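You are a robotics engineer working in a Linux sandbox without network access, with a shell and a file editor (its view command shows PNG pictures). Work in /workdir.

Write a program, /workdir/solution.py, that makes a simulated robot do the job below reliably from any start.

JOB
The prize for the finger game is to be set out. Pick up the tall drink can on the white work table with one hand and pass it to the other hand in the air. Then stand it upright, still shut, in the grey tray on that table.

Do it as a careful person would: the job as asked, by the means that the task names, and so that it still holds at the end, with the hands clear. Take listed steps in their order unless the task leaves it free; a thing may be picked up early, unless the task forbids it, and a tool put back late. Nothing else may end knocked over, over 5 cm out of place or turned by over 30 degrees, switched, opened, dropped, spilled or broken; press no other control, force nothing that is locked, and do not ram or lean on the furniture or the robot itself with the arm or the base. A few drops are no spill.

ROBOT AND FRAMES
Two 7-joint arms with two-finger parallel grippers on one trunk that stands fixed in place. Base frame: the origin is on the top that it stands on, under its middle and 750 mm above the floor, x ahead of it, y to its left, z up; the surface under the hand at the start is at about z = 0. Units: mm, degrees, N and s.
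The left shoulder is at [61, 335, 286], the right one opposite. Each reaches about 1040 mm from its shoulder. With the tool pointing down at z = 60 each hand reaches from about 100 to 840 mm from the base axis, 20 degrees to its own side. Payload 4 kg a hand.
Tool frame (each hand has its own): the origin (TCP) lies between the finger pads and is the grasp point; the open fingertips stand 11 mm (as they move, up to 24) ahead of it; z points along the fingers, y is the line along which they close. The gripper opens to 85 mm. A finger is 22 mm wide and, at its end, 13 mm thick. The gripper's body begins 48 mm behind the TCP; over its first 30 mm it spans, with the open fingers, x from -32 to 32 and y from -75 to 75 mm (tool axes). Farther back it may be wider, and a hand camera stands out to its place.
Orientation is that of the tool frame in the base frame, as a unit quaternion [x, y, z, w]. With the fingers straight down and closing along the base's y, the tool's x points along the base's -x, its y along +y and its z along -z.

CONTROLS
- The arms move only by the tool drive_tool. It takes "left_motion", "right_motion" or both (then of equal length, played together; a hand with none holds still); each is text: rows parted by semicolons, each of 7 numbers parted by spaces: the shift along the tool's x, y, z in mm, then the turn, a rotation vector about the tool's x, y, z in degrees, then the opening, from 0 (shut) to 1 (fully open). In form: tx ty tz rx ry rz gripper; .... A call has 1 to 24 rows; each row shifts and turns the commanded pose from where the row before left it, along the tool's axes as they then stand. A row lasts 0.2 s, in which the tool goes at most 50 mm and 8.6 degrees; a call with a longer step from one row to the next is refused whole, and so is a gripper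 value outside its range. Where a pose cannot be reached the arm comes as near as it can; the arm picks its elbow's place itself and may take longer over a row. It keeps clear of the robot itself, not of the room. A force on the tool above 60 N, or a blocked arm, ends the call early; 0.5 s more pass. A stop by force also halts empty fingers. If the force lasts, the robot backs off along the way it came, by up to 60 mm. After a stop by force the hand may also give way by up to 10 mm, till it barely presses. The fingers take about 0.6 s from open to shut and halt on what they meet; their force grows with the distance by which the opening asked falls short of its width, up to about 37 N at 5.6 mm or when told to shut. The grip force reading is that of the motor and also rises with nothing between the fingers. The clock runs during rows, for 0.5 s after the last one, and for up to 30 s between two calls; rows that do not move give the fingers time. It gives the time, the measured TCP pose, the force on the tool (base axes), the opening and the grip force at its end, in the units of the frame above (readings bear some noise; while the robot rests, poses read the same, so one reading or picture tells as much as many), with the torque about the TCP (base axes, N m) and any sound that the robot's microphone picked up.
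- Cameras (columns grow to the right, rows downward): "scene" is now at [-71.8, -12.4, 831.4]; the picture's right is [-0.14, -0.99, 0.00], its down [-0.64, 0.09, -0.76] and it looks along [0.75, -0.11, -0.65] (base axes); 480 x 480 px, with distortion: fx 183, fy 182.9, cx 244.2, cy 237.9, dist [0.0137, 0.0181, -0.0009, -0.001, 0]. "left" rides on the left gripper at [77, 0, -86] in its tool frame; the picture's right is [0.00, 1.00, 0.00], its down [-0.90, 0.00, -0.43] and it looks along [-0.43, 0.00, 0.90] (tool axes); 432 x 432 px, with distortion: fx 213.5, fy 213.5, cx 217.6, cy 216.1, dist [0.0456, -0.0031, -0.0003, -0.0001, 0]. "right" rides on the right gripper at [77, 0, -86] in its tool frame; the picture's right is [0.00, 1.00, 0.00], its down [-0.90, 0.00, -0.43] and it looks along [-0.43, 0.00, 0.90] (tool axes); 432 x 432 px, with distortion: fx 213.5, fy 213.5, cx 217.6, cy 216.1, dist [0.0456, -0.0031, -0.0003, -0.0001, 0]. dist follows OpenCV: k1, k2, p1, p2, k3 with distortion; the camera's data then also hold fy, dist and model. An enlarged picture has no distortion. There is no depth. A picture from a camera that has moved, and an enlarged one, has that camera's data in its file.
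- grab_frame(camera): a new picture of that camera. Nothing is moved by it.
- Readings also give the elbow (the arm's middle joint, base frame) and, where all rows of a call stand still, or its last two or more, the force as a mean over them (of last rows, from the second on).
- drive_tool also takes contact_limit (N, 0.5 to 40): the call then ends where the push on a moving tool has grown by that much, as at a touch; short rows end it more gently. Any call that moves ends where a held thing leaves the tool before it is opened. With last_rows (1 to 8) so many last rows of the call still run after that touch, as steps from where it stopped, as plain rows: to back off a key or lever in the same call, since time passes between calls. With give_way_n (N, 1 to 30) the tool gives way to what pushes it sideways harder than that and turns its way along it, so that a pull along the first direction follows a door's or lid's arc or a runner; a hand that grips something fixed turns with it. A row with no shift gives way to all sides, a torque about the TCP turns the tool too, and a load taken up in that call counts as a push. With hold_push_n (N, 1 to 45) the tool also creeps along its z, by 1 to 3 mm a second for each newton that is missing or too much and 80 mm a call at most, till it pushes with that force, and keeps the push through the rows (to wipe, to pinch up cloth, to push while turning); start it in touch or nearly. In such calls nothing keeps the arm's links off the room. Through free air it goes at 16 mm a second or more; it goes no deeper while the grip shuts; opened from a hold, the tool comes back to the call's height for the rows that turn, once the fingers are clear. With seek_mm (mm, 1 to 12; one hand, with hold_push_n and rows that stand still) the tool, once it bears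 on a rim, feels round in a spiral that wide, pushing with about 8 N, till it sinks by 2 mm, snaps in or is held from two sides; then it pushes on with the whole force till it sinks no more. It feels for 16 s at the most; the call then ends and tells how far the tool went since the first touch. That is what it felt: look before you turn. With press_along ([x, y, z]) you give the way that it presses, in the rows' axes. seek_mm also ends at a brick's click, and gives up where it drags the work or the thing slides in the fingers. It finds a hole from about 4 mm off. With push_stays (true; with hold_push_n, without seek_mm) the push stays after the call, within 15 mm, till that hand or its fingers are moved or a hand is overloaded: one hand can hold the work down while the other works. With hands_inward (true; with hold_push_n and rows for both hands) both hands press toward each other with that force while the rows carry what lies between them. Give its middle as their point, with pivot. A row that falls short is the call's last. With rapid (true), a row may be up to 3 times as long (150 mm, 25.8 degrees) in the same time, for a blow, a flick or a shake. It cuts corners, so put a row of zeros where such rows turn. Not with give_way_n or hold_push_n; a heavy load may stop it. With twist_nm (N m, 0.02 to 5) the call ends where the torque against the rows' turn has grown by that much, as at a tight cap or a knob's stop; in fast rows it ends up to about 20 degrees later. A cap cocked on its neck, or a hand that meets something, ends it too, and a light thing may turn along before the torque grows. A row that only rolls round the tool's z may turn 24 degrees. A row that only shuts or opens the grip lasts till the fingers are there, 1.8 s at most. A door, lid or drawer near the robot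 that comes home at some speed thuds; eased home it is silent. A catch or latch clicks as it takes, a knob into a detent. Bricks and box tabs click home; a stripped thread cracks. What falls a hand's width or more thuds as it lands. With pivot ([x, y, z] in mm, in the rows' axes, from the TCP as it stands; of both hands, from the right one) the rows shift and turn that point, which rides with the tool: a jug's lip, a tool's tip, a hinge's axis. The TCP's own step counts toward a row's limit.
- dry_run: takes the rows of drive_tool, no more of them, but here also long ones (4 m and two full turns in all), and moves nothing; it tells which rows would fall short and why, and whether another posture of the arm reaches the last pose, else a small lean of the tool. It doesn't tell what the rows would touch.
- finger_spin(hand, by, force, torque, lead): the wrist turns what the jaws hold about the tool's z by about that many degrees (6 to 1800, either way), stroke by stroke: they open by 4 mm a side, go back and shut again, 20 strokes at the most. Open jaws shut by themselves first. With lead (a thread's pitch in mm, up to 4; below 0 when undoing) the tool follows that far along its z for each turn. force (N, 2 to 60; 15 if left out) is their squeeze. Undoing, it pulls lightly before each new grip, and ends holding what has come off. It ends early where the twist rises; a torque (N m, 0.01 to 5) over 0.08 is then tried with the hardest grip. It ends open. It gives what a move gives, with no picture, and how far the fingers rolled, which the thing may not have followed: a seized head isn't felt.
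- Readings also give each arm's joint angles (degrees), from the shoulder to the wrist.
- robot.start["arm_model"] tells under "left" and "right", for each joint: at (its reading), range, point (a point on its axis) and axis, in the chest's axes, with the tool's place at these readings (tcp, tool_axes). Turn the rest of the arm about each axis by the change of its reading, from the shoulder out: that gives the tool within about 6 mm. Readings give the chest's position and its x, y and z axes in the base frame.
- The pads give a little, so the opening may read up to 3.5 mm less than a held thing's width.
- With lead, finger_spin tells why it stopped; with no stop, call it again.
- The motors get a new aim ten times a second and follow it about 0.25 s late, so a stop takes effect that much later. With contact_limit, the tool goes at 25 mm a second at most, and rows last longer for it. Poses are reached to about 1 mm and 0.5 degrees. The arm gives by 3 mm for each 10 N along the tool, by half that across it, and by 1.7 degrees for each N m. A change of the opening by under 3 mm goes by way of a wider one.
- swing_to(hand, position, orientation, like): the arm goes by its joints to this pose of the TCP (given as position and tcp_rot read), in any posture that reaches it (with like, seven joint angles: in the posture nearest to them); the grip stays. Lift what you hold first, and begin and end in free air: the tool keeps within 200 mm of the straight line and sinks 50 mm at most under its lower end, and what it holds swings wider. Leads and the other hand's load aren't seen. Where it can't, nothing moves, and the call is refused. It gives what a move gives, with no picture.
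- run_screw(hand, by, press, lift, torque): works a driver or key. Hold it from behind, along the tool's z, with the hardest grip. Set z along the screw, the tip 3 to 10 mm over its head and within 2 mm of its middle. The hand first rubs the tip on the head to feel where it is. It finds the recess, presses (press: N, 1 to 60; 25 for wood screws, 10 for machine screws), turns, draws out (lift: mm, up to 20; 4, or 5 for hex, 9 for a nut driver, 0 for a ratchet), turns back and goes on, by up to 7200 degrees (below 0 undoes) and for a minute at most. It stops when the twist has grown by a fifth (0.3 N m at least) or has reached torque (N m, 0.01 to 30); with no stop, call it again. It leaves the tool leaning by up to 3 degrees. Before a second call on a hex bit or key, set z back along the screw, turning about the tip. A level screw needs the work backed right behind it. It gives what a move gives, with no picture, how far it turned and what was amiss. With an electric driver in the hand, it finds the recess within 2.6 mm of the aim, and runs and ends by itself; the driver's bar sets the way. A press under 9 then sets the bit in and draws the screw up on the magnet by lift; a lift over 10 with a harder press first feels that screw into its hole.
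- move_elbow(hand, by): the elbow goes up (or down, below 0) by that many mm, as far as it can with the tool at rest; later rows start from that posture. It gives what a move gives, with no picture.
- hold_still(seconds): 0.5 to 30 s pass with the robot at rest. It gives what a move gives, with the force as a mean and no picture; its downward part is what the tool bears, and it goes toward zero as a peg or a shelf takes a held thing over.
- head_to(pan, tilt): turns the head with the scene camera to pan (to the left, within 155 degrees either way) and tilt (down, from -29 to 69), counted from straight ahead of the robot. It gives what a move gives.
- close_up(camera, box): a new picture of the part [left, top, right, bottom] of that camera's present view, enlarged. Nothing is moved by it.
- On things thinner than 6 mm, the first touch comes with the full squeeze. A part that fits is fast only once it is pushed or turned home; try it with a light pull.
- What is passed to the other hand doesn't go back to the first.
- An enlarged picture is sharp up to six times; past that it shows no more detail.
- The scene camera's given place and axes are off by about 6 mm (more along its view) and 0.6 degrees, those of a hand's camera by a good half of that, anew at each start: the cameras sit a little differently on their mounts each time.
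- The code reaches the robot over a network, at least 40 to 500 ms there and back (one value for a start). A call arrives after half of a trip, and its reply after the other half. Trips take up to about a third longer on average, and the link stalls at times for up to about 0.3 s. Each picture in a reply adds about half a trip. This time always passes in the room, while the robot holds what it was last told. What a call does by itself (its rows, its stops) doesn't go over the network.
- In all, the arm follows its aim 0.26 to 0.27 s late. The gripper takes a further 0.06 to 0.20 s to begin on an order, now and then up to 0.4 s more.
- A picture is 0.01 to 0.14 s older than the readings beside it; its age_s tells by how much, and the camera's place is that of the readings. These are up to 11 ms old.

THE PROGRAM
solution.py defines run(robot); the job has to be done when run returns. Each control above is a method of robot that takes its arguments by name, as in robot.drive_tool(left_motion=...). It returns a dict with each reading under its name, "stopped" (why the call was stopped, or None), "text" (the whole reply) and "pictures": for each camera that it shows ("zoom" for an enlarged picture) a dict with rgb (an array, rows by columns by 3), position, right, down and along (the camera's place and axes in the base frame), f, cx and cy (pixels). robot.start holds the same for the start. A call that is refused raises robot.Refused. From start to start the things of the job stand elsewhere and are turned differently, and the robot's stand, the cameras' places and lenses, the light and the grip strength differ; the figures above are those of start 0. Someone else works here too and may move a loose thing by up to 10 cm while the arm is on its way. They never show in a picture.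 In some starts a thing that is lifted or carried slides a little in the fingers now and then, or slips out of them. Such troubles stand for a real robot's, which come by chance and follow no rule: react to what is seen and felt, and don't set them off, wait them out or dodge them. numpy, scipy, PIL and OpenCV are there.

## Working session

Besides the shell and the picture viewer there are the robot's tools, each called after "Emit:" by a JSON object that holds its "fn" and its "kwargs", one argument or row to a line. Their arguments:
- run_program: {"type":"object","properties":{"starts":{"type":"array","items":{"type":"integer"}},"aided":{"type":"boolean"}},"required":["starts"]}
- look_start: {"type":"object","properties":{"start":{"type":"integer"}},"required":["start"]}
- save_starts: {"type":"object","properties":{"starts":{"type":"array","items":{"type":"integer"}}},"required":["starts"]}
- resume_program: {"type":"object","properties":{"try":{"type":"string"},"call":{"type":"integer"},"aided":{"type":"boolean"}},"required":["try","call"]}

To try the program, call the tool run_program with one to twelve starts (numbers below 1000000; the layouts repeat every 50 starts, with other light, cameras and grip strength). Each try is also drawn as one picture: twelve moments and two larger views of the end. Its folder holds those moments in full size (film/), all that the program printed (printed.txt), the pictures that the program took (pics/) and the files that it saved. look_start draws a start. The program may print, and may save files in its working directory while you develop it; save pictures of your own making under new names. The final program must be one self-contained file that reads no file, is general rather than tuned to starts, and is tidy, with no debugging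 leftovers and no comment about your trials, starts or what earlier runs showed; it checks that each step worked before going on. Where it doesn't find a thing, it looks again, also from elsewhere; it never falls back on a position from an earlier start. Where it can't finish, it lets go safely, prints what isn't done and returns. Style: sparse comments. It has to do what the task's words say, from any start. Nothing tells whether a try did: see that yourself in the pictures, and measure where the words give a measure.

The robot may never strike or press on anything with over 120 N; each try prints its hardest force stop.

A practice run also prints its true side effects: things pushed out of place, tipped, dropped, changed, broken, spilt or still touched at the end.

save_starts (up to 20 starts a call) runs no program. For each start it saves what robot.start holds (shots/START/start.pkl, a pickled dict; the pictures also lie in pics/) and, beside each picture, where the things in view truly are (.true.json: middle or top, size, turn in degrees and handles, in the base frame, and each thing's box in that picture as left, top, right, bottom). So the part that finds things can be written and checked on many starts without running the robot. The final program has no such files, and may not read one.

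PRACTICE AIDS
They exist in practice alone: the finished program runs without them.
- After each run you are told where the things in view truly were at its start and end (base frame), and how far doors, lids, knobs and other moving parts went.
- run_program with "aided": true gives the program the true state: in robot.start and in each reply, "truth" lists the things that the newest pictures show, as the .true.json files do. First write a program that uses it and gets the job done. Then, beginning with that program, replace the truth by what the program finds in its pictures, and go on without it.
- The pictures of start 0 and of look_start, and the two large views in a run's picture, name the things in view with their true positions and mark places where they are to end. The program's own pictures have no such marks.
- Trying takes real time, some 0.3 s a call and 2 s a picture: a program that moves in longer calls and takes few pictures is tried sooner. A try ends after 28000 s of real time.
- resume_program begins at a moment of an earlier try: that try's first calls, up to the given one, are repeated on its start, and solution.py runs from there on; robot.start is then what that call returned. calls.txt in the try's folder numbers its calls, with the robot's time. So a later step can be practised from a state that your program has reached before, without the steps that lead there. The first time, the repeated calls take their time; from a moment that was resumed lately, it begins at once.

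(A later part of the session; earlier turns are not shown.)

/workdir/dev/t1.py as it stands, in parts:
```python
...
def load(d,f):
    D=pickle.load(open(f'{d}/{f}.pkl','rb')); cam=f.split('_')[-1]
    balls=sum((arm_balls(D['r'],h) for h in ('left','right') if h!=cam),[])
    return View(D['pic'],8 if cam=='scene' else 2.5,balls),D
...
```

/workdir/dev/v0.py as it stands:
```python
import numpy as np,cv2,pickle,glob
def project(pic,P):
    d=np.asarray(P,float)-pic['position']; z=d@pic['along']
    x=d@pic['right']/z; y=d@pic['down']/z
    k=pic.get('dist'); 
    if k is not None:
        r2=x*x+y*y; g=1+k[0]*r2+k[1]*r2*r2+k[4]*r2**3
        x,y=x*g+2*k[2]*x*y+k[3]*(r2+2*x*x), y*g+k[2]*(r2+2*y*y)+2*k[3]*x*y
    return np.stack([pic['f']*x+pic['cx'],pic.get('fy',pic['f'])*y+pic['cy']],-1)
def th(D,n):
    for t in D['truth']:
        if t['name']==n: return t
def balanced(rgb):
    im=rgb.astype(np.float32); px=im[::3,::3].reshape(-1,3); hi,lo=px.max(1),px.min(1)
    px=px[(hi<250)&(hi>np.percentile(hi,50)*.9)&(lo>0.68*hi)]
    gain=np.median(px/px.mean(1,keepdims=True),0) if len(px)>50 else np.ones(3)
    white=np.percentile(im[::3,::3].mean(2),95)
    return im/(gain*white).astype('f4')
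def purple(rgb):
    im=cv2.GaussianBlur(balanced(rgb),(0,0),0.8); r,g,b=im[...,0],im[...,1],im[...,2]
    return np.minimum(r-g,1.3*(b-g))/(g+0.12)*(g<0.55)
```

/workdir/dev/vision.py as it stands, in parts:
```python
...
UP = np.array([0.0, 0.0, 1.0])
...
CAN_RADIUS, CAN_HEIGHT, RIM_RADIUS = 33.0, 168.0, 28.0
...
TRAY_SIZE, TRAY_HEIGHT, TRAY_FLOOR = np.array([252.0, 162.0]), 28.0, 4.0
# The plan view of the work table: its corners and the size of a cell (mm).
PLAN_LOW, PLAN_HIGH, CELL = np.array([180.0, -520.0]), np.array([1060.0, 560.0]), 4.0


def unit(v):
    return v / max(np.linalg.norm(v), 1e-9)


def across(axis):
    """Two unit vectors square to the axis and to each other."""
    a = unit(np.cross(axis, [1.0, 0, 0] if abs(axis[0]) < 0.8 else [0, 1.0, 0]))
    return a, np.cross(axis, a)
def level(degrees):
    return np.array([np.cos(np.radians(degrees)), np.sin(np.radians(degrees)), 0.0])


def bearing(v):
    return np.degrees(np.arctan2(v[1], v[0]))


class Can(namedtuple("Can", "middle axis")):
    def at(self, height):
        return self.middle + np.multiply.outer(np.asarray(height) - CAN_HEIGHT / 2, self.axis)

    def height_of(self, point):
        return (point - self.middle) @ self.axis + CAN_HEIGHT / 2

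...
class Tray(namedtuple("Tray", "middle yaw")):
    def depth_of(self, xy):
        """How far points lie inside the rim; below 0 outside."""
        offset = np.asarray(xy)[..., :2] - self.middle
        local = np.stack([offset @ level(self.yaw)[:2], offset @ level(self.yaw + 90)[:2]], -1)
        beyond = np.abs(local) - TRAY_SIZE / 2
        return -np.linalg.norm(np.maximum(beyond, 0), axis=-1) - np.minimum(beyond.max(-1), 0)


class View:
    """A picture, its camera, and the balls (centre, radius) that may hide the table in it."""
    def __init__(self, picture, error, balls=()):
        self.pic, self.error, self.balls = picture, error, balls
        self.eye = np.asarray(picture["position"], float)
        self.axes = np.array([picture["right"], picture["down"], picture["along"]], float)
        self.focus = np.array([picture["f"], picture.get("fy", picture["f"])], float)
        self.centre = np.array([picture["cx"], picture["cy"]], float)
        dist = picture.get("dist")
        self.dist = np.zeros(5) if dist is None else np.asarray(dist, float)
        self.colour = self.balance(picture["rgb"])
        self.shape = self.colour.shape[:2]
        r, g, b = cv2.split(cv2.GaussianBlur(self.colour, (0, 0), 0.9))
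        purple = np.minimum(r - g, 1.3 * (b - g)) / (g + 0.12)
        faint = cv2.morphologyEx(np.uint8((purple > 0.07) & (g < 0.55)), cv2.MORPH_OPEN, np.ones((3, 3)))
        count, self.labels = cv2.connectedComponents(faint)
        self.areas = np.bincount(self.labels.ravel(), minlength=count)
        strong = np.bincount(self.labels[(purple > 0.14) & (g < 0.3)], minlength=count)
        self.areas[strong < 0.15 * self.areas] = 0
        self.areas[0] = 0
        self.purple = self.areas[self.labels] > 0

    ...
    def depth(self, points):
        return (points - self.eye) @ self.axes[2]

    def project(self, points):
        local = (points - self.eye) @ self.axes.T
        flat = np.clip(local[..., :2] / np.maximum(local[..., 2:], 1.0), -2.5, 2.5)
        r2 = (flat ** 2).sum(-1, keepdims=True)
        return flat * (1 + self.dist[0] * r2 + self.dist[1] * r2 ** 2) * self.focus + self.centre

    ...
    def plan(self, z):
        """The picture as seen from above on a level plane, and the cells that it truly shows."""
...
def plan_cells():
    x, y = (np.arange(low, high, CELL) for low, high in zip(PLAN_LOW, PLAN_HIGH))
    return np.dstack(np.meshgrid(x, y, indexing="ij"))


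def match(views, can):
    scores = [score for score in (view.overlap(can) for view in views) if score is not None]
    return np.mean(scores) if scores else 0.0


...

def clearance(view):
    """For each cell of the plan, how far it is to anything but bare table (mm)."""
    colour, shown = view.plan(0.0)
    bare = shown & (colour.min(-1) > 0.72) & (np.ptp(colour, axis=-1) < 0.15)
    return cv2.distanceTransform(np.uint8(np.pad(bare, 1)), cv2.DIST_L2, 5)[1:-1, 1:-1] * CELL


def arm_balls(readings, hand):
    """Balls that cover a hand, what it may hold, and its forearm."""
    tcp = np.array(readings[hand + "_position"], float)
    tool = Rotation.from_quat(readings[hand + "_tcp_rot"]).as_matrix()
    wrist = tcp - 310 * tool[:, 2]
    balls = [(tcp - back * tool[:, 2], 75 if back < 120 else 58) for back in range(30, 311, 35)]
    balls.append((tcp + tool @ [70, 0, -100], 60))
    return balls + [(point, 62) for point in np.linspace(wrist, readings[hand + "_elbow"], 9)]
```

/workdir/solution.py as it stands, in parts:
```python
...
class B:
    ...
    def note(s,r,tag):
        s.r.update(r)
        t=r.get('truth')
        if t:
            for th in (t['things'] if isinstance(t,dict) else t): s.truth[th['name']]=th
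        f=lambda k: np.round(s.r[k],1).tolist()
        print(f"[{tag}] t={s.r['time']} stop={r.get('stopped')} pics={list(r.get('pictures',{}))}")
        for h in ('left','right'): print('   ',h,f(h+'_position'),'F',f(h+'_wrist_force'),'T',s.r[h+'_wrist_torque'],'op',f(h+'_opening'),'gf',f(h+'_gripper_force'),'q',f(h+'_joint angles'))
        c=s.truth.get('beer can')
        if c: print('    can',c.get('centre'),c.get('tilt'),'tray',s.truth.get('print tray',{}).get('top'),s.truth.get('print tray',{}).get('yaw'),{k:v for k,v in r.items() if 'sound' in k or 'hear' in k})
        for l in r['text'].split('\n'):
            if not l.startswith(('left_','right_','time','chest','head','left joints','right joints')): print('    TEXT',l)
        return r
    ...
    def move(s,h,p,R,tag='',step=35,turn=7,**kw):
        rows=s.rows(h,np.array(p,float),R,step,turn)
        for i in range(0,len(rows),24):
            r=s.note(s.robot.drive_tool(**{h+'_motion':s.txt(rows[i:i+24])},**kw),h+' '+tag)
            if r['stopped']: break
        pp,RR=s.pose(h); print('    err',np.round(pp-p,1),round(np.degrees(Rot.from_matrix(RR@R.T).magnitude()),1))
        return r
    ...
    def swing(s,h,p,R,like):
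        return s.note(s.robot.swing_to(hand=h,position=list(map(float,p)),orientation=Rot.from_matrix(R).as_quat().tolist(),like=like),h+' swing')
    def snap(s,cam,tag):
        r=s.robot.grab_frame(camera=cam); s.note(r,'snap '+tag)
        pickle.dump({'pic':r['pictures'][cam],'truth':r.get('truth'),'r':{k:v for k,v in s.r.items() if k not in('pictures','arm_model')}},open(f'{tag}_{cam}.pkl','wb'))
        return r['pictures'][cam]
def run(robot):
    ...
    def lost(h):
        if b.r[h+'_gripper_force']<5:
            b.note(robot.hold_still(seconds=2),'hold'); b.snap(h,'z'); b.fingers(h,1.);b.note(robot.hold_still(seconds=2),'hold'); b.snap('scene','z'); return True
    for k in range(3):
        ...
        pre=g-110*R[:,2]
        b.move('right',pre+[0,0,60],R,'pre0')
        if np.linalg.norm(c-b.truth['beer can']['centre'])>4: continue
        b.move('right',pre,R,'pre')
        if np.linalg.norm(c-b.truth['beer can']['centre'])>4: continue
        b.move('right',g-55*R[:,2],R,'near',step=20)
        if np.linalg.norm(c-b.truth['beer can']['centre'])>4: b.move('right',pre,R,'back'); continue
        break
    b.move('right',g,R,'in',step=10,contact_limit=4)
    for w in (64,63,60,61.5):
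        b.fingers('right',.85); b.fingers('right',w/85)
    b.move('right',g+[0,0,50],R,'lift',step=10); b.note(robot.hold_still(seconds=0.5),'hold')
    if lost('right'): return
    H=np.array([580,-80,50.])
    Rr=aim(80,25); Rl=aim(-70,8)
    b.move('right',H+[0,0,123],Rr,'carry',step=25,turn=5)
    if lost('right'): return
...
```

```bash
cd /workdir/dev; python - <<'E'
s=open('vision.py').read()
a=s.index('def clearance(view):'); b=s.index('def arm_balls')
s=s[:a]+'''def free_spot(views, tray, can):
    """A place near the middle of both arms' reach with bare table all round it."""
    cells = plan_cells()
    bare = np.linalg.norm(cells - can.middle[:2], axis=-1) < (70 if can.tilt < 45 else 120)
    for view in views:
        colour, shown = view.plan(0.0)
        bare |= shown & (colour.min(-1) > 0.65) & (np.ptp(colour, axis=-1) < 0.15)
    room = cv2.distanceTransform(np.uint8(np.pad(bare, 1)), cv2.DIST_L2, 5)[1:-1, 1:-1] * CELL
    detour = np.linalg.norm(cells - PASS_PLACE, axis=-1)
    score = np.minimum(room, 100) + np.minimum(-tray.depth_of(cells), 100) - 0.5 * detour
    return cells[detour < 160][np.argmax(score[detour < 160])]


'''+s[b:]
s=s.replace("np.array([1060.0, 560.0]), 4.0\n","""np.array([1060.0, 560.0]), 4.0

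# The grip: openings (mm), and a force (N) that holds well but lets both hands squeeze at once.
OPEN, SQUEEZES, FIRM = 85.0, (61.3, 58.0, 54.7, 51.4), 24.0
# The pass: where, the hands' headings, and how far apart they hold the can.
PASS_PLACE, GIVE_HEADING, TAKE_HEADING, HAND_GAP = np.array([620.0, -110.0]), 80.0, -70.0, 44.0
# Heights of the carried can's foot and of a hand that clears the standing can.
CARRY_HEIGHT, HOVER_HEIGHT = 66.0, 250.0
ATTEMPTS = 10
""")
open('vision.py','w').write(s)
E
cat > control.py <<'E'


class Mishap(Exception):
    """A step went wrong; the job goes on from what the cameras show."""


class DeadEnd(Exception):
    """The job cannot be finished."""


def tool_frame(toward, pitch, axis=UP):
    """Tool axes that face along toward, dipped by pitch to the can's foot, the camera by its top."""
    cos, sin = np.cos(np.radians(pitch)), np.sin(np.radians(pitch))
    x, z = sin * toward + cos * axis, cos * toward - sin * axis
    return np.column_stack([x, np.cross(z, x), z])


def turn_between(tool, other):
    return np.degrees(Rotation.from_matrix(tool.T @ other).as_rotvec())


class Rig:
    """The robot's controls and its latest readings."""

    def __init__(self, robot):
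        self.robot, self.readings = robot, dict(robot.start)
        self.head = View(robot.start["pictures"]["scene"], 8.0)

    def call(self, control, **arguments):
        try:
            reply = getattr(self.robot, control)(**arguments)
        except self.robot.Refused as refusal:
            raise Mishap(f"{control} was refused: {refusal}") from None
        self.readings.update(reply)
        return reply

    def turn_head(self, pan):
        self.call("head_to", pan=pan, tilt=48)
        self.head = View(self.call("grab_frame", camera="scene")["pictures"]["scene"], 8.0)

    def balls(self, camera):
        return [ball for hand in ("left", "right") if hand != camera for ball in arm_balls(self.readings, hand)]

    def hand_view(self, camera):
        return View(self.call("grab_frame", camera=camera)["pictures"][camera], 2.5, self.balls(camera))

    def views(self, around=(640, 0, 40), radius=600):
        """Both hand cameras, and the head camera enlarged around a point."""
        around = np.asarray(around, float)
        half = min(radius * self.head.focus[0] / self.head.depth(around), min(self.head.shape) / 2)
        middle = np.clip(self.head.project(around), half, np.array(self.head.shape[::-1]) - half)
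        box = [int(edge) for edge in (*(middle - half), *(middle + half))]
        zoom = self.call("close_up", camera="scene", box=box)["pictures"]["zoom"]
        return [View(zoom, 8.0, self.balls("scene")), self.hand_view("left"), self.hand_view("right")]


class Hand:
    def __init__(self, rig, name, grip_height, pitch, lookout, posture):
        self.rig, self.name, self.side = rig, name, 1 if name == "left" else -1
        self.grip_height, self.pitch, self.lookout, self.posture = grip_height, pitch, lookout, posture
        self.shoulder = np.array([61.0, 335.0 * self.side, 286.0])
        self.asked = OPEN
        self.load = None

    def reading(self, key):
        return self.rig.readings[f"{self.name}_{key}"]

    @property
    def tcp(self):
        return np.array(self.reading("position"), float)

    @property
    def tool(self):
        return Rotation.from_quat(self.reading("tcp_rot")).as_matrix()

    @property
    def heading(self):
        return bearing(np.cross(UP, self.tool[:, 1]))

    @property
    def gripping(self):
        return self.asked < OPEN and self.reading("gripper_force") > 3 and self.reading("opening") > self.asked + 0.7

    @property
    def can(self):
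        return Can(self.tcp + self.tool @ self.load.middle, self.tool @ self.load.axis)

    def note_load(self, can):
        self.load = Can((can.middle - self.tcp) @ self.tool, can.axis @ self.tool)

    def heading_for(self, place):
        """A heading that is easy on the arm: turned inward the more, the nearer the place."""
        way = place[:2] - self.shoulder[:2]
        return bearing(way) - self.side * np.clip((1000 - np.linalg.norm(way)) / 15, 5, 35)

    def pose_for(self, foot, heading):
        """The pose in which the held can is upright with its foot at this point."""
        pitch = np.degrees(np.arctan2(-self.load.axis[2], self.load.axis[0]))
        tool = tool_frame(level(heading), np.clip(pitch, 3, 55))
        return foot - tool @ self.load.at(0), tool

    def drive(self, rows, **options):
        text = "; ".join(" ".join(f"{value:.3f}" for value in (*row, self.asked / OPEN)) for row in rows)
        return self.rig.call("drive_tool", **{self.name + "_motion": text}, **options)["stopped"]

    def move(self, tcp, tool=None, step=30.0, touch=None):
        """Go in a straight line. With touch (N), stop at a contact and tell whether there was one."""
        tool = self.tool if tool is None else tool
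        options = {} if touch is None else {"contact_limit": touch}
        count = 1 + int(max(np.linalg.norm(tcp - self.tcp) / step, np.linalg.norm(turn_between(self.tool, tool)) / 5))
        for left_over in range(count, 0, -24):
            shift, turn = (tcp - self.tcp) / left_over, turn_between(self.tool, tool) / left_over
            rows = [(*(shift @ self.tool @ Rotation.from_rotvec(np.radians(row * turn)).as_matrix()), *turn)
                    for row in range(min(left_over, 24))]
            stopped = self.drive(rows, **options)
            if self.load is not None and not self.gripping:
                raise Mishap(f"the can slipped out of the {self.name} hand")
            if stopped and touch is not None:
                return True
            if stopped:
                raise Mishap(f"the {self.name} hand was stopped: {stopped}")
        self.check_arrival(tcp, tool)
        return False

    def swing(self, tcp, tool, like=None):
        options = {} if like is None else {"like": like}
        self.rig.call("swing_to", hand=self.name, position=tcp.tolist(),
                      orientation=Rotation.from_matrix(tool).as_quat().tolist(), **options)
        self.check_arrival(tcp, tool)

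    def check_arrival(self, tcp, tool):
        if np.linalg.norm(tcp - self.tcp) > 10 or np.linalg.norm(turn_between(self.tool, tool)) > 5:
            raise Mishap(f"the {self.name} hand fell short of its aim")

    def grasp(self, can, **options):
        """Shut in steps till the grip is firm; grippers differ in strength."""
        for self.asked in SQUEEZES:
            self.drive([[0] * 6] * 4, **options)
            if self.reading("gripper_force") > FIRM:
                break
        if not self.gripping or abs(self.reading("opening") - 2 * CAN_RADIUS) > 7:
            raise Mishap(f"the {self.name} hand did not get hold of the can")
        self.note_load(can)

    def let_go(self):
        self.asked, self.load = OPEN, None
        for _ in range(3):
            self.drive([[0] * 6] * 4)
            if self.reading("opening") > OPEN - 4:
                return
        raise Mishap(f"the {self.name} hand did not open")

    def back_off(self):
        """Draw the open fingers off the can, then rise above it."""
        if self.tcp[2] < HOVER_HEIGHT - 10:
            self.move(self.tcp - 60 * self.tool[:, 2], step=10)
            clear = self.tcp - 90 * self.tool[:, 2]
            self.move(np.append(clear[:2], max(clear[2], HOVER_HEIGHT)))

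    def go_to_lookout(self, shift=(0, 0, 0)):
        """Take the pose from which the camera overlooks the table; shift is ahead, outward, up."""
        place, heading, pitch = self.lookout
        tcp, tool = np.add(place, np.multiply(shift, [1, self.side, 1.0])), tool_frame(level(heading), pitch)
        if np.linalg.norm(turn_between(self.tool, tool)) < 70:
            self.move(tcp, tool)
        else:
            self.move(np.append(self.tcp[:2], max(self.tcp[2], 330)))
            self.swing(tcp, tool, self.posture)


class Job:
    def __init__(self, robot):
        self.rig = Rig(robot)
        # The right hand holds the can near its top, which leaves its middle to the left.
        self.right = Hand(self.rig, "right", 129.0, 25.0, ([560, -270, 320], 35, 30), [-25, 35, -20, 130, 45, -50, 0])
        self.left = Hand(self.rig, "left", 85.0, 12.0, ([500, 250, 300], -55, 20), [-25, 45, -10, 125, 70, -60, 10])
        self.hands = (self.right, self.left)
        self.passed = False
        self.tray = self.spot = None

    def do(self):
        for _ in range(ATTEMPTS):
            try:
                self.get_ready()
                if not self.passed:
                    self.pick_up(self.right)
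                    self.hand_over()
                elif self.left.load is None:
                    self.pick_up(self.left)
                self.stand_in_tray()
                self.check_result()
                return
            except Mishap as mishap:
                print(f"Taking it up again: {mishap}.")
        raise DeadEnd("too many attempts failed")

    def get_ready(self):
        """From any state: only the left hand keeps the can, and only after the pass."""
        for hand in (self.left, self.right):
            keeps = hand.load is not None and hand.gripping and self.passed == (hand is self.left)
            if hand.asked < OPEN and not keeps:
                self.rig.call("hold_still", seconds=1.5)
                hand.let_go()
            if hand.load is None and hand.tool[2, 2] > -0.99:
                hand.back_off()
        if self.right.load is not None:
            self.put_aside(self.right)
        for hand in self.hands:
            if hand.load is None:
                hand.go_to_lookout()
        self.rig.turn_head(0)

    def search(self, finder, name, views):
        """Find a thing in the views, or else from other places; gives it and the views that show it."""
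        lookouts = [((0, 0, 0), 0), ((-70, 70, 80), 0), ((130, 20, 40), -15), ((-130, 20, 60), 15)]
        while True:
            found = finder(views)
            if found is not None:
                return found, views
            if not lookouts:
                raise DeadEnd(f"the {name} is nowhere to be seen")
            shift, pan = lookouts.pop(0)
            for hand in self.hands:
                if hand.load is None:
                    hand.go_to_lookout(shift)
            self.rig.turn_head(pan)
            views = self.rig.views()

    def pick_up(self, hand):
        can, views = self.search(find_can, "can", self.rig.views())
        self.tray, views = self.search(find_tray, "tray", views)
        self.spot = free_spot(views, self.tray, can)
        other = self.left if hand is self.right else self.right
        if np.linalg.norm(other.tcp[:2] - can.middle[:2]) < 200:
            other.go_to_lookout((-70, 140, 80))
        if can.tilt > 45:
            self.pick_up_lying(hand, can)
            return
        tool = tool_frame(level(hand.heading_for(can.middle)), hand.pitch)
        above = can.at(hand.grip_height) - 110 * tool[:, 2]
        hand.move(np.append(above[:2], HOVER_HEIGHT), tool)
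        self.close_in(hand, can, standing, hand.grip_height, tool, (110, 55, 2))

    def close_in(self, hand, can, prior, height, tool, distances):
        """Approach in stages with a look before each, and grasp."""
        can = self.follow(hand, can, prior, 25, 0.4)
        for distance in distances[:-1]:
            hand.move(can.at(height) - distance * tool[:, 2], tool, step=20)
            can = self.follow(hand, can, prior, 10, 0.3)
        if hand.move(can.at(height) - distances[-1] * tool[:, 2], tool, step=6, touch=4):
            raise Mishap(f"the {hand.name} hand met something on its way to the can")
        self.follow(hand, can, prior, 12, 0.1)
        hand.grasp(can)

    def follow(self, hand, can, prior, tolerance, least_match):
        views = [self.rig.hand_view(hand.name)]
        seen, share = fit_can(views, can, prior)
        if share < 0.15 or match(views, seen) < least_match or np.linalg.norm(seen.middle - can.middle) > tolerance:
            raise Mishap("the can is not where it was")
        return seen

    def pick_up_lying(self, hand, can):
        """Take a fallen can by its middle from above and turn it upright in the air."""
        axis = unit(can.axis * [1, 1, 0])
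        sideways = np.cross(UP, axis) * np.sign(np.cross(UP, axis) @ (can.middle - hand.shoulder))
        for pitch, lean in ((15, 0.0), (15, 0.3), (35, 0.0), (35, 0.3), (4, 0.3)):
            tool = tool_frame(unit(lean * sideways - UP), pitch, axis)
            try:
                hand.swing(can.middle - 200 * tool[:, 2], tool)
                break
            except Mishap:
                continue
        else:
            raise DeadEnd("the fallen can is out of reach")
        self.close_in(hand, can, lying, CAN_HEIGHT / 2, tool, (130, 70, 8))
        hand.move(hand.tcp - 190 * tool[:, 2], step=15)
        hand.swing(*hand.pose_for(np.append(self.spot, 150), hand.heading_for(self.spot)), hand.posture)
        if hand is self.right:
            raise Mishap("the can has to be stood down and taken by its top")

    def measure(self, hand):
        """See how the can sits in the fingers now."""
        for _ in range(2):
            views = self.rig.views(hand.can.middle, 330)
            if not hand.gripping:
                raise Mishap(f"the can slipped out of the {hand.name} hand")
            can = find_held_can(views, hand.tcp, hand.tool, hand.can)
            if can is not None:
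                hand.note_load(can)
                return views
        raise Mishap(f"the can is not to be seen in the {hand.name} hand")

    def carry(self, hand, place, heading):
        """Bring the can upright over a place in short legs, making up for any slide after each."""
        for _ in range(12):
            views = self.measure(hand)
            foot = hand.can.at(0)
            way = place - foot[:2]
            low = hand.can.lowest < CARRY_HEIGHT - 10
            _, tool = hand.pose_for(foot, heading)
            if not low and np.linalg.norm(way) < 10 and np.linalg.norm(turn_between(hand.tool, tool)) < 4:
                return views
            share = 0.0 if low else 170 / max(np.linalg.norm(way), 170)
            aim = np.append(foot[:2] + share * way, CARRY_HEIGHT)
            hand.move(*hand.pose_for(aim, hand.heading + share * (heading - hand.heading)), step=10 if low else 20)
        raise Mishap(f"the can does not stay put in the {hand.name} hand")

    def hand_over(self):
        giver, taker = self.right, self.left
        self.carry(giver, self.spot, GIVE_HEADING)
        distances = [120, 55, 1]
        for _ in range(8):
            can = giver.can
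            toward = unit(level(TAKE_HEADING) - (level(TAKE_HEADING) @ can.axis) * can.axis)
            tool = tool_frame(toward, taker.pitch, can.axis)
            height = min(can.height_of(giver.tcp) - HAND_GAP, taker.grip_height + 5)
            aim = can.at(height) - distances[0] * tool[:, 2]
            if len(distances) > 1:
                taker.move(aim, tool, step=25)
            elif taker.move(aim, tool, step=6, touch=4):
                raise Mishap("the left hand met something on its way to the can")
            self.measure(giver)
            if giver.can.lowest < 20:
                raise Mishap("the can hangs too low to be passed")
            if np.linalg.norm(giver.can.at(height) - can.at(height)) < 9:
                distances.pop(0)
            if not distances:
                break
        else:
            raise Mishap("the can does not stay put in the right hand")
        taker.grasp(giver.can, give_way_n=3)
        giver.let_go()
        if not taker.gripping:
            raise Mishap("the can slipped out at the pass")
        self.passed = True
        giver.back_off()

    def stand_in_tray(self):
        hand = self.left
        for _ in range(4):
            views = self.carry(hand, self.tray.middle, hand.heading_for(self.tray.middle))
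            self.tray, _ = self.search(find_tray, "tray", views)
            if np.linalg.norm(self.tray.middle - hand.can.at(0)[:2]) < 22:
                break
        else:
            raise Mishap("the tray does not stay put")
        views = self.lower(hand, TRAY_FLOOR)
        self.tray, _ = self.search(find_tray, "tray", views)
        if self.tray.depth_of(hand.can.at(0)) < CAN_RADIUS + 8:
            raise Mishap("the tray is no longer under the can")
        hand.let_go()
        hand.back_off()

    def lower(self, hand, floor):
        """Lower the can till it bears on the floor."""
        for _ in range(3):
            touched = hand.move(hand.tcp - (hand.can.lowest - floor + 14) * UP, step=3, touch=4)
            views = self.measure(hand)
            if hand.can.tilt > 11:
                raise Mishap("the can leans too much to stand")
            if touched and hand.can.lowest < floor + 12:
                return views
        raise Mishap("the can does not come to bear where it should")

    def put_aside(self, hand):
        self.carry(hand, self.spot, hand.heading_for(self.spot))
        self.lower(hand, 0.0)
        hand.let_go()
        hand.back_off()

    def check_result(self):
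        self.rig.call("hold_still", seconds=1.0)
        can, views = self.search(find_can, "can", self.rig.views(np.append(self.tray.middle, 40), 330))
        self.tray, _ = self.search(find_tray, "tray", views)
        if can.tilt > 10 or self.tray.depth_of(can.middle) < CAN_RADIUS - 5:
            raise Mishap("the can does not stand in the tray")

    def give_up(self):
        """Set down what is held where it is, and clear the hands."""
        for hand in self.hands:
            try:
                if hand.load is not None and hand.gripping:
                    hand.move(hand.tcp - (hand.can.lowest + 14) * UP, step=3, touch=4)
            except Mishap as mishap:
                print(f"While setting the can down: {mishap}.")
            try:
                hand.let_go()
                hand.back_off()
            except Mishap as mishap:
                print(f"While clearing the hands: {mishap}.")


def run(robot):
    job = Job(robot)
    try:
        job.do()
    except DeadEnd as reason:
        job.give_up()
        undone = "stood in the tray" if job.passed else "passed from hand to hand or stood in the tray"
        print(f"Not done: the can was not {undone}, as {reason}.")
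    else:
        print("The can was passed from the right hand to the left and stands in the tray.")
E
cat > wrap.py <<'E'


# ---------------- development logging ----------------
import pickle as _pk, time as _time
_LOG = open('log.txt', 'w')
def _log(*a): _LOG.write(' '.join(map(str, a)) + '\n'); _LOG.flush()
_S = {'truth': {}, 'n': 0, 'call': 0, 'r': {}}
def _r(v, d=0): return str(np.round(np.asarray(v, float), d).tolist()).replace('.0,', ',').replace('.0]', ']').replace(' ', '')
class _Proxy:
    def __init__(s, robot): s._robot = robot; s.start = robot.start; s.Refused = robot.Refused; s._note(robot.start)
    def _note(s, r):
        for t in r.get('truth') or []: _S['truth'][t['name']] = t
        _S['r'].update({k: v for k, v in r.items() if k not in ('pictures', 'arm_model', 'truth')})
    def __getattr__(s, name):
        def f(**kw):
            _S['call'] += 1
            try: r = getattr(s._robot, name)(**kw)
            except s.Refused as e: _log(f"#{_S['call']} {name} REFUSED {e}"); raise
            s._note(r)
            if name in ('grab_frame', 'close_up'): return r
            h = kw.get('hand') or ('left' if 'left_motion' in kw else 'right')
            m = kw.get(h + '_motion', '')
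            c = _S['truth'].get('beer can', {}); t = _S['truth'].get('print tray', {})
            extra = [l for l in r['text'].split('\n') if not l.startswith(('left_', 'right_', 'time', 'chest', 'head', 'stopped in'))]
            R = _S['r']
            _log(f"#{_S['call']} t={R['time']} {name} {h} n={m.count(';')+1} ask={float(m.split()[-1])*85 if m else 0:.1f} p={_r(R[h+'_position'])} F={_r(R[h+'_wrist_force'],1)} op={R[h+'_opening']} gf={R[h+'_gripper_force']} q={_r(R[h+'_joint angles'])}"
                 f" can={_r(c.get('centre',[]))}t{c.get('tilt')} tray={_r(t.get('top',[]))}{t.get('yaw')}", 'STOP ' + r['stopped'][:110] if r.get('stopped') else '', *extra)
            return r
        return f
def _dump(kind, views, **kw):
    _S['n'] += 1
    _pk.dump(dict(views=[(v.pic, v.error, v.balls) for v in views], truth=dict(_S['truth']), r=dict(_S['r']), **kw), open(f"v{_S['n']:02d}_{kind}.pkl", 'wb'))
    return f"   v{_S['n']:02d} {kind}"
def _can_txt(can):
    if can is None: return 'NONE'
    T = _S['truth'].get('beer can')
    return f"{_r(can.middle)} t{can.tilt:.1f}" + (f" err={_r(can.middle-T['centre'])} tt={T['tilt']}" if T else '')
_fc, _fh, _ft, _fs, _follow = find_can, find_held_can, find_tray, free_spot, Job.follow
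def find_can(views):
    t0 = _time.process_time(); can = _fc(views); _log(_dump('can', views), _can_txt(can), f'm={match(views, can):.2f}' if can else '', f'{_time.process_time()-t0:.1f}s'); return can
def find_held_can(views, tcp, tool, last):
    t0 = _time.process_time(); can = _fh(views, tcp, tool, last)
    _log(_dump('held', views, tcp=tcp, tool=tool, last=tuple(last)), _can_txt(can), f'h={can.height_of(tcp):.0f} m={match(views, can):.2f}' if can else '', f'{_time.process_time()-t0:.1f}s'); return can
def find_tray(views, *a):
    tr = _ft(views, *a); T = _S['truth'].get('print tray')
    _log(_dump('tray', views), 'NONE' if tr is None else f"{_r(tr.middle)} {tr.yaw}" + (f" err={_r(tr.middle-T['top'][:2])} {(tr.yaw-T['yaw']+90)%180-90}" if T else '')); return tr
def free_spot(*a):
    p = _fs(*a); _log('   spot', _r(p)); return p
_fit = fit_can
def _follow2(self, hand, can, prior, *a):
    global fit_can
    def spy(views, guess, pr):
        seen, share = _fit(views, guess, pr); _log(_dump('follow', views, last=tuple(guess)), _can_txt(seen), f'sh={share:.2f} m={match(views, seen):.2f} d={np.linalg.norm(seen.middle-guess.middle):.0f}'); return seen, share
    fit_can = spy
    try: return _follow(self, hand, can, prior, *a)
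    finally: fit_can = _fit
Job.follow = _follow2
_print = print
def print(*a): _log('PRINT', *a); _print(*a)
_run = run
def run(robot): _run(_Proxy(robot))
E
cat > build.sh <<'E'
#!/bin/sh
cd /workdir/dev; cat vision.py control.py "$@" > ../solution.py; python -m pyflakes ../solution.py 2>/dev/null; python -c "import ast;ast.parse(open('../solution.py').read())"
E
chmod +x build.sh; ./build.sh wrap.py
cat > t4.py <<'E'
from t1 import *
for d in sorted(glob.glob('../runs/006_*'))+['../runs/004_start0']:
    V=[load(d,'a_'+c)[0] for c in ('scene','left','right')]; can=find_can(V); tr=find_tray(V); p=free_spot(V,tr,can); print(d,can.middle,tr,p,tr.depth_of(p))
E
python t4.py
```

```text
../runs/006_start1 [ 652.8 -208.8   84.8] Tray(middle=array([585.6,  35.2]), yaw=9) [ 624. -148.] -105.95158745457408
../runs/006_start14 [ 808.9 -183.2   85.2] Tray(middle=array([528.4,  -1.5]), yaw=94) [ 724. -128.] -106.24354488475359
../runs/006_start16 [788.7  36.5  85.6] Tray(middle=array([588.2, 102.9]), yaw=58) [ 636. -136.] -100.22639655433352
../runs/006_start18 [ 891.2 -163.9   85.1] Tray(middle=array([590.7,  88.2]), yaw=95) [ 620. -144.] -107.86348978228139
../runs/006_start2 [734.3 -10.3  85.2] Tray(middle=array([563.1, 169.6]), yaw=92) [ 620. -112.] -157.37841467228418
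../runs/006_start20 [782.5  67.1  85.6] Tray(middle=array([593.5, 129.3]), yaw=88) [ 620. -112.] -114.19932744286817
../runs/006_start23 [730.6  50.1  85.4] Tray(middle=array([519.7, 213.5]), yaw=92) [ 620. -112.] -202.9940564424806
../runs/006_start24 [ 600.1 -272.3   85.2] Tray(middle=array([512. , 164.8]), yaw=91) [ 620. -112.] -154.2418155740651
../runs/006_start3 [ 741.7 -285.8   85.3] Tray(middle=array([511.6, 114.5]), yaw=91) [ 620. -112.] -105.04023713245081
../runs/006_start7 [ 875.6 -174.8   84.8] Tray(middle=array([512. , 166.8]), yaw=91) [ 620. -112.] -156.18571864370733
../runs/004_start0 [ 717.5 -167.6   84.3] Tray(middle=array([558., 114.]), yaw=91) [ 620. -112.] -101.047628304456
```

```bash
cd /workdir/dev; python - <<'E'
s=open('control.py').read()
s=s.replace("            if hand.load is None and hand.tool[2, 2] > -0.99:\n","            if hand.load is None:\n")
open('control.py','w').write(s)
E
./build.sh wrap.py
```

```text
(no output)
```

Emit:
{"fn": "run_program", "kwargs": {
  "starts": [1,2,18],
  "aided": true
}}

```text
start 1: the program ran to its end; ended at 118 s after 68 calls; force stops 0; side effects: none; picture: runs/008_start1/film.png
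truly, at the start (base frame, mm): beer can middle [657.0, -213.0, 84.0], turned 172.0 degrees; print tray top [588.0, 27.0, 3.0], turned 10.0 degrees; ring pull middle [657.0, -214.0, 165.0], turned 172.0 degrees; sponge middle [385.0, -335.0, 16.0]; tumbler middle [500.0, -450.0, 46.0], turned -90.0 degrees; printed block middle [385.0, 60.0, 11.0], turned -86.0 degrees; scrap cup middle [340.0, -470.0, 33.0], turned -90.0 degrees; support scrap middle [357.0, -470.0, 10.0], turned -10.0 degrees; support scrap middle [332.0, -456.0, 10.0], turned -90.0 degrees; support scrap middle [332.0, -484.0, 10.0], turned -50.0 degrees; kitchen scale middle [260.0, 260.0, 9.0], turned -90.0 degrees; sanding block middle [210.0, -320.0, 15.0], turned 5.0 degrees; pliers middle [238.0, -207.0, 8.0], turned -20.0 degrees; glue stick middle [530.0, -570.0, 49.0], turned -90.0 degrees; printed gear middle [238.0, 25.0, 9.0], turned -73.0 degrees; printed gear middle [210.0, 70.0, 9.0], turned -90.0 degrees
truly, at the end (base frame, mm): beer can middle [589.0, 20.0, 88.0], turned -134.0 degrees; print tray top [588.0, 27.0, 3.0], turned 10.0 degrees; ring pull middle [590.0, 19.0, 169.0], turned -134.0 degrees; printed block middle [385.0, 60.0, 11.0], turned -86.0 degrees; tumbler middle [500.0, -450.0, 46.0], turned -90.0 degrees; sponge middle [385.0, -335.0, 16.0]; kitchen scale middle [260.0, 260.0, 9.0], turned -90.0 degrees; glue stick middle [530.0, -570.0, 49.0], turned -90.0 degrees; printed gear middle [238.0, 25.0, 9.0], turned -73.0 degrees; printed gear middle [210.0, 70.0, 9.0], turned -90.0 degrees; scrap cup middle [340.0, -470.0, 33.0], turned -90.0 degrees; kitchen scale tare button middle [174.0, 205.0, 19.0], slid to -0.0 (shut 0.0, open 2.0); printed gear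 middle [190.0, 18.0, 9.0], turned -56.0 degrees
truly, parts that move: kitchen scale tare button slides from 0 (shut) to 2 (open) mm: -0 at the start, -0 to -0 on the way, -0 at the end
The can was passed from the right hand to the left and stands in the tray.

start 2: the program ran to its end; ended at 112 s after 69 calls; force stops 0; side effects: none; picture: runs/008_start2/film.png
truly, at the start (base frame, mm): beer can middle [733.0, -11.0, 84.0], turned 149.0 degrees; print tray top [560.0, 161.0, 3.0], turned -90.0 degrees; sponge middle [435.0, -285.0, 16.0]; printed block middle [435.0, 110.0, 11.0], turned -86.0 degrees; kitchen scale middle [310.0, 310.0, 9.0], turned -90.0 degrees; tumbler middle [550.0, -400.0, 46.0], turned -90.0 degrees; ring pull middle [733.0, -12.0, 165.0], turned 149.0 degrees; kitchen scale tare button middle [224.0, 255.0, 19.0], slid to -0.0 (shut 0.0, open 2.0); scrap cup middle [390.0, -420.0, 33.0], turned -90.0 degrees; support scrap middle [382.0, -406.0, 10.0], turned -90.0 degrees; support scrap middle [407.0, -420.0, 10.0], turned -10.0 degrees; printed gear middle [260.0, 120.0, 9.0], turned -90.0 degrees; pliers middle [288.0, -158.0, 8.0], turned -20.0 degrees; sanding block middle [260.0, -270.0, 15.0], turned 5.0 degrees; printed gear middle [288.0, 75.0, 9.0], turned -73.0 degrees; support scrap middle [382.0, -434.0, 10.0], turned -50.0 degrees
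truly, at the end (base frame, mm): beer can middle [565.0, 167.0, 88.0], turned -154.0 degrees; print tray top [560.0, 161.0, 3.0], turned -90.0 degrees; ring pull middle [566.0, 166.0, 169.0], turned -154.0 degrees; tumbler middle [550.0, -400.0, 46.0], turned -90.0 degrees; kitchen scale middle [310.0, 310.0, 9.0], turned -90.0 degrees; printed block middle [435.0, 110.0, 11.0], turned -86.0 degrees; sponge middle [435.0, -285.0, 16.0]; kitchen scale tare button middle [224.0, 255.0, 19.0], slid to -0.0 (shut 0.0, open 2.0); glue stick middle [580.0, -520.0, 49.0], turned -90.0 degrees; printed gear middle [260.0, 120.0, 9.0], turned -90.0 degrees; scrap cup middle [390.0, -420.0, 33.0], turned -90.0 degrees; hex key middle [300.0, 510.0, 3.0], turned -10.0 degrees; printed gear middle [288.0, 75.0, 9.0], turned -73.0 degrees; printed gear middle [240.0, 68.0, 9.0], turned -56.0 degrees; pliers middle [288.0, -158.0, 8.0], turned -20.0 degrees; sanding block middle [260.0, -270.0, 15.0], turned 5.0 degrees
truly, parts that move: kitchen scale tare button slides from 0 (shut) to 2 (open) mm: -0 at the start, -0 to -0 on the way, -0 at the end
The can was passed from the right hand to the left and stands in the tray.

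start 18: the program ran to its end; ended at 97 s after 75 calls; force stops 0; side effects: none; picture: runs/008_start18/film.png
truly, at the start (base frame, mm): beer can middle [893.0, -166.0, 84.0], turned -10.0 degrees; print tray top [588.0, 85.0, 3.0], turned 97.0 degrees; sponge middle [435.0, -285.0, 16.0]; tumbler middle [550.0, -400.0, 46.0], turned -90.0 degrees; printed block middle [435.0, 110.0, 11.0], turned -86.0 degrees; scrap cup middle [390.0, -420.0, 33.0], turned -90.0 degrees; support scrap middle [382.0, -406.0, 10.0], turned -90.0 degrees; support scrap middle [407.0, -420.0, 10.0], turned -10.0 degrees; printed gear middle [288.0, 75.0, 9.0], turned -73.0 degrees; pliers middle [288.0, -158.0, 8.0], turned -20.0 degrees; sanding block middle [260.0, -270.0, 15.0], turned 5.0 degrees; support scrap middle [382.0, -434.0, 10.0], turned -50.0 degrees; printed gear middle [260.0, 120.0, 9.0], turned -90.0 degrees; kitchen scale middle [310.0, 310.0, 9.0], turned -90.0 degrees; printed gear middle [240.0, 68.0, 9.0], turned -56.0 degrees; kitchen scale tare button middle [224.0, 255.0, 19.0], slid to -0.0 (shut 0.0, open 2.0)
truly, at the end (base frame, mm): beer can middle [593.0, 85.0, 88.0], turned 72.0 degrees; print tray top [588.0, 85.0, 3.0], turned 97.0 degrees; ring pull middle [592.0, 85.0, 169.0], turned 72.0 degrees; printed block middle [435.0, 110.0, 11.0], turned -86.0 degrees; tumbler middle [550.0, -400.0, 46.0], turned -90.0 degrees; sponge middle [435.0, -285.0, 16.0]; kitchen scale middle [310.0, 310.0, 9.0], turned -90.0 degrees; glue stick middle [580.0, -520.0, 49.0], turned -90.0 degrees; scrap cup middle [390.0, -420.0, 33.0], turned -90.0 degrees; printed gear middle [288.0, 75.0, 9.0], turned -73.0 degrees; printed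 gear middle [260.0, 120.0, 9.0], turned -90.0 degrees; kitchen scale tare button middle [224.0, 255.0, 19.0], slid to -0.0 (shut 0.0, open 2.0); printed gear middle [240.0, 68.0, 9.0], turned -56.0 degrees; bed cleaner bottle middle [540.0, -660.0, 112.0], turned 70.0 degrees; bed cleaner bottle trigger middle [529.0, -689.0, 180.0], turned to -0.0 degrees (shut 0.0, open 20.0); sanding block middle [260.0, -270.0, 15.0], turned 5.0 degrees
truly, parts that move: kitchen scale tare button slides from 0 (shut) to 2 (open) mm: -0 at the start, -0 to -0 on the way, -0 at the end; bed cleaner bottle trigger turns from 0 (shut) to 20 (open) degrees: -0 at the start, -0 to -0 on the way, -0 at the end
The can was passed from the right hand to the left and stands in the tray.
```

```bash
cd /workdir; cut -c1-250 runs/008_start2/log.txt
```

```text
#1 t=1.1 drive_tool right n=2 ask=85.0 p=[499,-215,331] F=[0.4,-0.4,0.9] op=85.0 gf=0.0 q=[-21,31,-63,76,28,88,141] can=[733,-11,84]t0 tray=[560,161,3]-90.0  right joints allow a turn about the tool's z of: [350.0, -60.0]
#2 t=12.2 swing_to right n=1 ask=0.0 p=[560,-270,320] F=[-0.2,0.4,0.6] op=85.0 gf=0.0 q=[-44,13,-30,124,90,-37,-54] can=[733,-11,84]t0 tray=[560,161,3]-90.0 
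#3 t=13.6 drive_tool left n=3 ask=85.0 p=[472,268,330] F=[0.5,-1.2,-0.1] op=85.0 gf=0.0 q=[-32,26,-62,84,23,84,150] can=[733,-11,84]t0 tray=[560,161,3]-90.0  left joints allow a turn about the tool's z of: [60.0, -350.0]
#4 t=23.8 swing_to left n=1 ask=0.0 p=[500,250,300] F=[0.4,0.4,0.2] op=85.0 gf=0.0 q=[-33,22,-3,128,97,-69,-33] can=[733,-11,84]t0 tray=[560,161,3]-90.0 
#5 t=25.2 head_to right n=1 ask=0.0 p=[560,-270,320] F=[-0.2,-0.1,0] op=85.0 gf=0.0 q=[-44,13,-30,124,90,-37,-54] can=[733,-11,84]t0 tray=[560,161,3]-90.0 
   v01 can [734,-10,85] t0.0 err=[1,1,1] tt=0 m=0.79 0.6s
   v02 tray [562,169] 93 err=[2,8] 3.0
   spot [620,-112]
#10 t=30.8 drive_tool right n=8 ask=85.0 p=[661,-78,250] F=[-0.4,-0.1,1.2] op=85.0 gf=0.1 q=[-9,35,-25,113,44,-30,-13] can=[733,-11,84]t0 tray=[560,161,3]-90.0  right joints allow a turn about the tool's z of: [350.0, -290.0]
   v03 follow [737,-9,85] t0.0 err=[4,2,1] tt=0 sh=0.29 m=0.80 d=3
#12 t=33.0 drive_tool right n=4 ask=85.0 p=[664,-76,177] F=[0.5,-0.6,0.3] op=85.0 gf=0.0 q=[-5,44,-19,115,38,-39,-3] can=[733,-11,84]t0 tray=[560,161,3]-90.0  right joints allow a turn about the tool's z of: [340.0, -320.0]
   v04 follow [738,-7,85] t0.0 err=[5,4,1] tt=0 sh=0.71 m=0.89 d=2
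#14 t=35.2 drive_tool right n=3 ask=85.0 p=[700,-42,152] F=[0.3,-0.8,-0.4] op=85.0 gf=0.0 q=[0,50,-18,106,35,-37,-2] can=[733,-11,84]t0 tray=[560,161,3]-90.0  right joints allow a turn about the tool's z of: [340.0, -320.0]
   v05 follow [736,-9,85] t0.0 err=[3,2,1] tt=0 sh=0.44 m=0.76 d=3
#16 t=38.7 drive_tool right n=9 ask=85.0 p=[737,-10,131] F=[0.2,0,0.3] op=85.0 gf=0.1 q=[4,55,-18,98,34,-33,-3] can=[733,-11,84]t0 tray=[560,161,3]-90.0  right joints allow a turn about the tool's z of: [340.0, -310.0]
   v06 follow [736,-9,85] t0.0 err=[3,2,1] tt=0 sh=0.29 m=0.63 d=0
#18 t=41.5 drive_tool right n=4 ask=61.3 p=[736,-10,132] F=[-1.4,1.5,1.8] op=64.6 gf=12.7 q=[4,55,-19,98,34,-33,-3] can=[734,-12,84]t0 tray=[560,161,3]-90.0  right joints allow a turn about the tool's z of: [340.0, -310.0]
#19 t=43.1 drive_tool right n=4 ask=58.0 p=[736,-10,132] F=[-0.6,2.1,3.3] op=63.9 gf=26.0 q=[4,55,-19,98,34,-33,-3] can=[734,-12,84]t0 tray=[560,161,3]-90.0  right joints allow a turn about the tool's z of: [340.0, -310.0]
   v07 held [736,-11,85] t0.3 err=[2,1,1] tt=0 h=131 m=0.43 0.7s
#23 t=47.3 drive_tool right n=7 ask=58.0 p=[736,-10,196] F=[-0.6,0.1,-5.8] op=63.9 gf=25.7 q=[2,48,-21,98,37,-26,-8] can=[735,-12,149]t1 tray=[560,161,3]-90.0  right joints allow a turn about the tool's z of: [360.0, -340.0]
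   v08 held [736,-10,148] t0.6 err=[1,2,-0] tt=1 h=133 m=0.46 1.0s
#27 t=52.6 drive_tool right n=8 ask=58.0 p=[621,-114,199] F=[0.2,0.6,-4.2] op=63.9 gf=25.9 q=[-24,52,-29,91,123,-52,-53] can=[621,-116,151]t0 tray=[560,161,3]-90.0  right joints allow a turn about the tool's z of: [130.0, -260.0]
   v09 held [621,-114,151] t0.6 err=[1,2,-0] tt=0 h=133 m=0.58 0.9s
#31 t=58.2 drive_tool left n=12 ask=85.0 p=[581,-4,180] F=[0.1,-0.2,-0.1] op=85.0 gf=0.1 q=[-4,54,-15,111,71,-61,-12] can=[621,-116,151]t0 tray=[560,161,3]-90.0  left joints allow a turn about the tool's z of: [220.0, -360.0]
   v10 held [621,-113,150] t0.5 err=[1,3,-1] tt=0 h=133 m=0.59 1.0s
#35 t=61.9 drive_tool left n=3 ask=85.0 p=[602,-63,165] F=[0.1,0.6,-0.1] op=85.0 gf=0.0 q=[2,57,-17,105,65,-57,-11] can=[621,-116,151]t0 tray=[560,161,3]-90.0  left joints allow a turn about the tool's z of: [250.0, -360.0]
   v11 held [621,-114,150] t0.8 err=[1,2,-1] tt=0 h=133 m=0.59 0.8s
#39 t=67.1 drive_tool left n=9 ask=85.0 p=[622,-112,157] F=[-0.7,-0.3,0] op=85.0 gf=0.0 q=[7,61,-18,98,62,-53,-12] can=[620,-116,151]t0 tray=[560,161,3]-90.0  left joints allow a turn about the tool's z of: [300.0, -360.0]
   v12 held [621,-111,150] t0.9 err=[1,5,-1] tt=0 h=133 m=0.50 1.5s
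#43 t=71.9 drive_tool left n=4 ask=61.3 p=[620,-112,156] F=[-3.1,0.5,1.3] op=63.4 gf=9.3 q=[7,61,-18,97,63,-54,-12] can=[622,-117,151]t0 tray=[560,161,3]-90.0  left joints allow a turn about the tool's z of: [300.0, -360.0]
#44 t=73.7 drive_tool left n=4 ask=58.0 p=[620,-111,157] F=[-2.6,0,0.6] op=63.2 gf=24.1 q=[7,61,-18,98,63,-54,-12] can=[622,-117,151]t0 tray=[560,161,3]-90.0  left joints allow a turn about the tool's z of: [300.0, -360.0]
#45 t=75.8 drive_tool right n=4 ask=85.0 p=[621,-113,199] F=[-0.6,0.9,0.2] op=85.1 gf=0.0 q=[-24,52,-29,91,123,-52,-53] can=[623,-117,151]t0 tray=[560,161,3]-90.0  right joints allow a turn about the tool's z of: [130.0, -260.0]
#46 t=78.0 drive_tool right n=7 ask=85.0 p=[611,-166,226] F=[-0.1,-0.3,0.1] op=85.1 gf=0.1 q=[-29,48,-28,90,126,-59,-55] can=[623,-117,151]t0 tray=[560,161,3]-90.0  right joints allow a turn about the tool's z of: [130.0, -260.0]
#47 t=79.6 drive_tool right n=4 ask=85.0 p=[595,-245,266] F=[-0.1,-0.4,0.4] op=85.1 gf=0.1 q=[-36,45,-25,87,130,-70,-58] can=[623,-117,151]t0 tray=[560,161,3]-90.0  right joints allow a turn about the tool's z of: [120.0, -260.0]
   v13 held [622,-111,150] t1.5 err=[-1,6,-1] tt=0 h=90 m=0.66 1.4s
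#51 t=84.9 drive_tool left n=9 ask=58.0 p=[585,56,157] F=[0.5,0.6,-0.5] op=63.7 gf=25.1 q=[-8,57,-14,121,57,-69,4] can=[588,52,152]t2 tray=[560,161,3]-90.0  left joints allow a turn about the tool's z of: [210.0, -340.0]
   v14 held [586,54,150] t0.9 err=[-2,3,-1] tt=2 h=91 m=0.66 1.1s
#55 t=90.2 drive_tool left n=6 ask=58.0 p=[562,172,157] F=[0.1,0.1,0.4] op=63.7 gf=25.8 q=[-20,56,-8,130,64,-77,8] can=[566,168,152]t1 tray=[560,161,3]-90.0  left joints allow a turn about the tool's z of: [190.0, -340.0]
   v15 held [563,170,150] t0.5 err=[-3,2,-2] tt=1 h=90 m=0.66 1.3s
   v16 tray [560,161] 92 err=[-0,0] 2.0
#59 t=99.1 drive_tool left n=24 ask=58.0 p=[562,171,93] F=[0.8,-0.9,0.2] op=63.7 gf=25.5 q=[-20,67,-8,126,64,-79,15] can=[565,167,88]t0 tray=[560,161,3]-90.0 STOP stopped in row 24 (left hand): the force on the tool changed by as much as was asked; t
   v17 held [564,169,87] t0.2 err=[-1,2,-1] tt=0 h=90 m=0.67 1.2s
   v18 tray [560,159] 93 err=[0,-2] 3.0
#63 t=104.7 drive_tool left n=4 ask=85.0 p=[561,172,93] F=[0.5,0.3,0.1] op=85.3 gf=0.1 q=[-20,67,-8,126,64,-79,15] can=[565,167,88]t0 tray=[560,161,3]-90.0  left joints allow a turn about the tool's z of: [180.0, -340.0]
#64 t=106.8 drive_tool left n=6 ask=85.0 p=[524,217,103] F=[0.2,1.1,0.5] op=85.3 gf=0.2 q=[-27,66,-4,131,73,-82,17] can=[565,167,88]t0 tray=[560,161,3]-90.0  left joints allow a turn about the tool's z of: [170.0, -360.0]
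#65 t=108.8 drive_tool left n=6 ask=85.0 p=[464,284,250] F=[0.5,-0.4,0.3] op=85.3 gf=0.0 q=[-40,38,4,138,93,-82,-4] can=[565,167,88]t0 tray=[560,161,3]-90.0  left joints allow a turn about the tool's z of: [170.0, -170.0]
#66 t=110.6 hold_still right n=1 ask=0.0 p=[596,-245,265] F=[0.2,-0.3,-0.3] op=85.1 gf=0.1 q=[-36,45,-25,87,130,-70,-58] can=[565,167,88]t0 tray=[560,161,3]-90.0 
   v19 can [566,170,86] t0.0 err=[1,3,-2] tt=0 m=0.78 0.7s
   v20 tray [560,169] 91 err=[-0,8] 1.0
PRINT The can was passed from the right hand to the left and stands in the tray.
```

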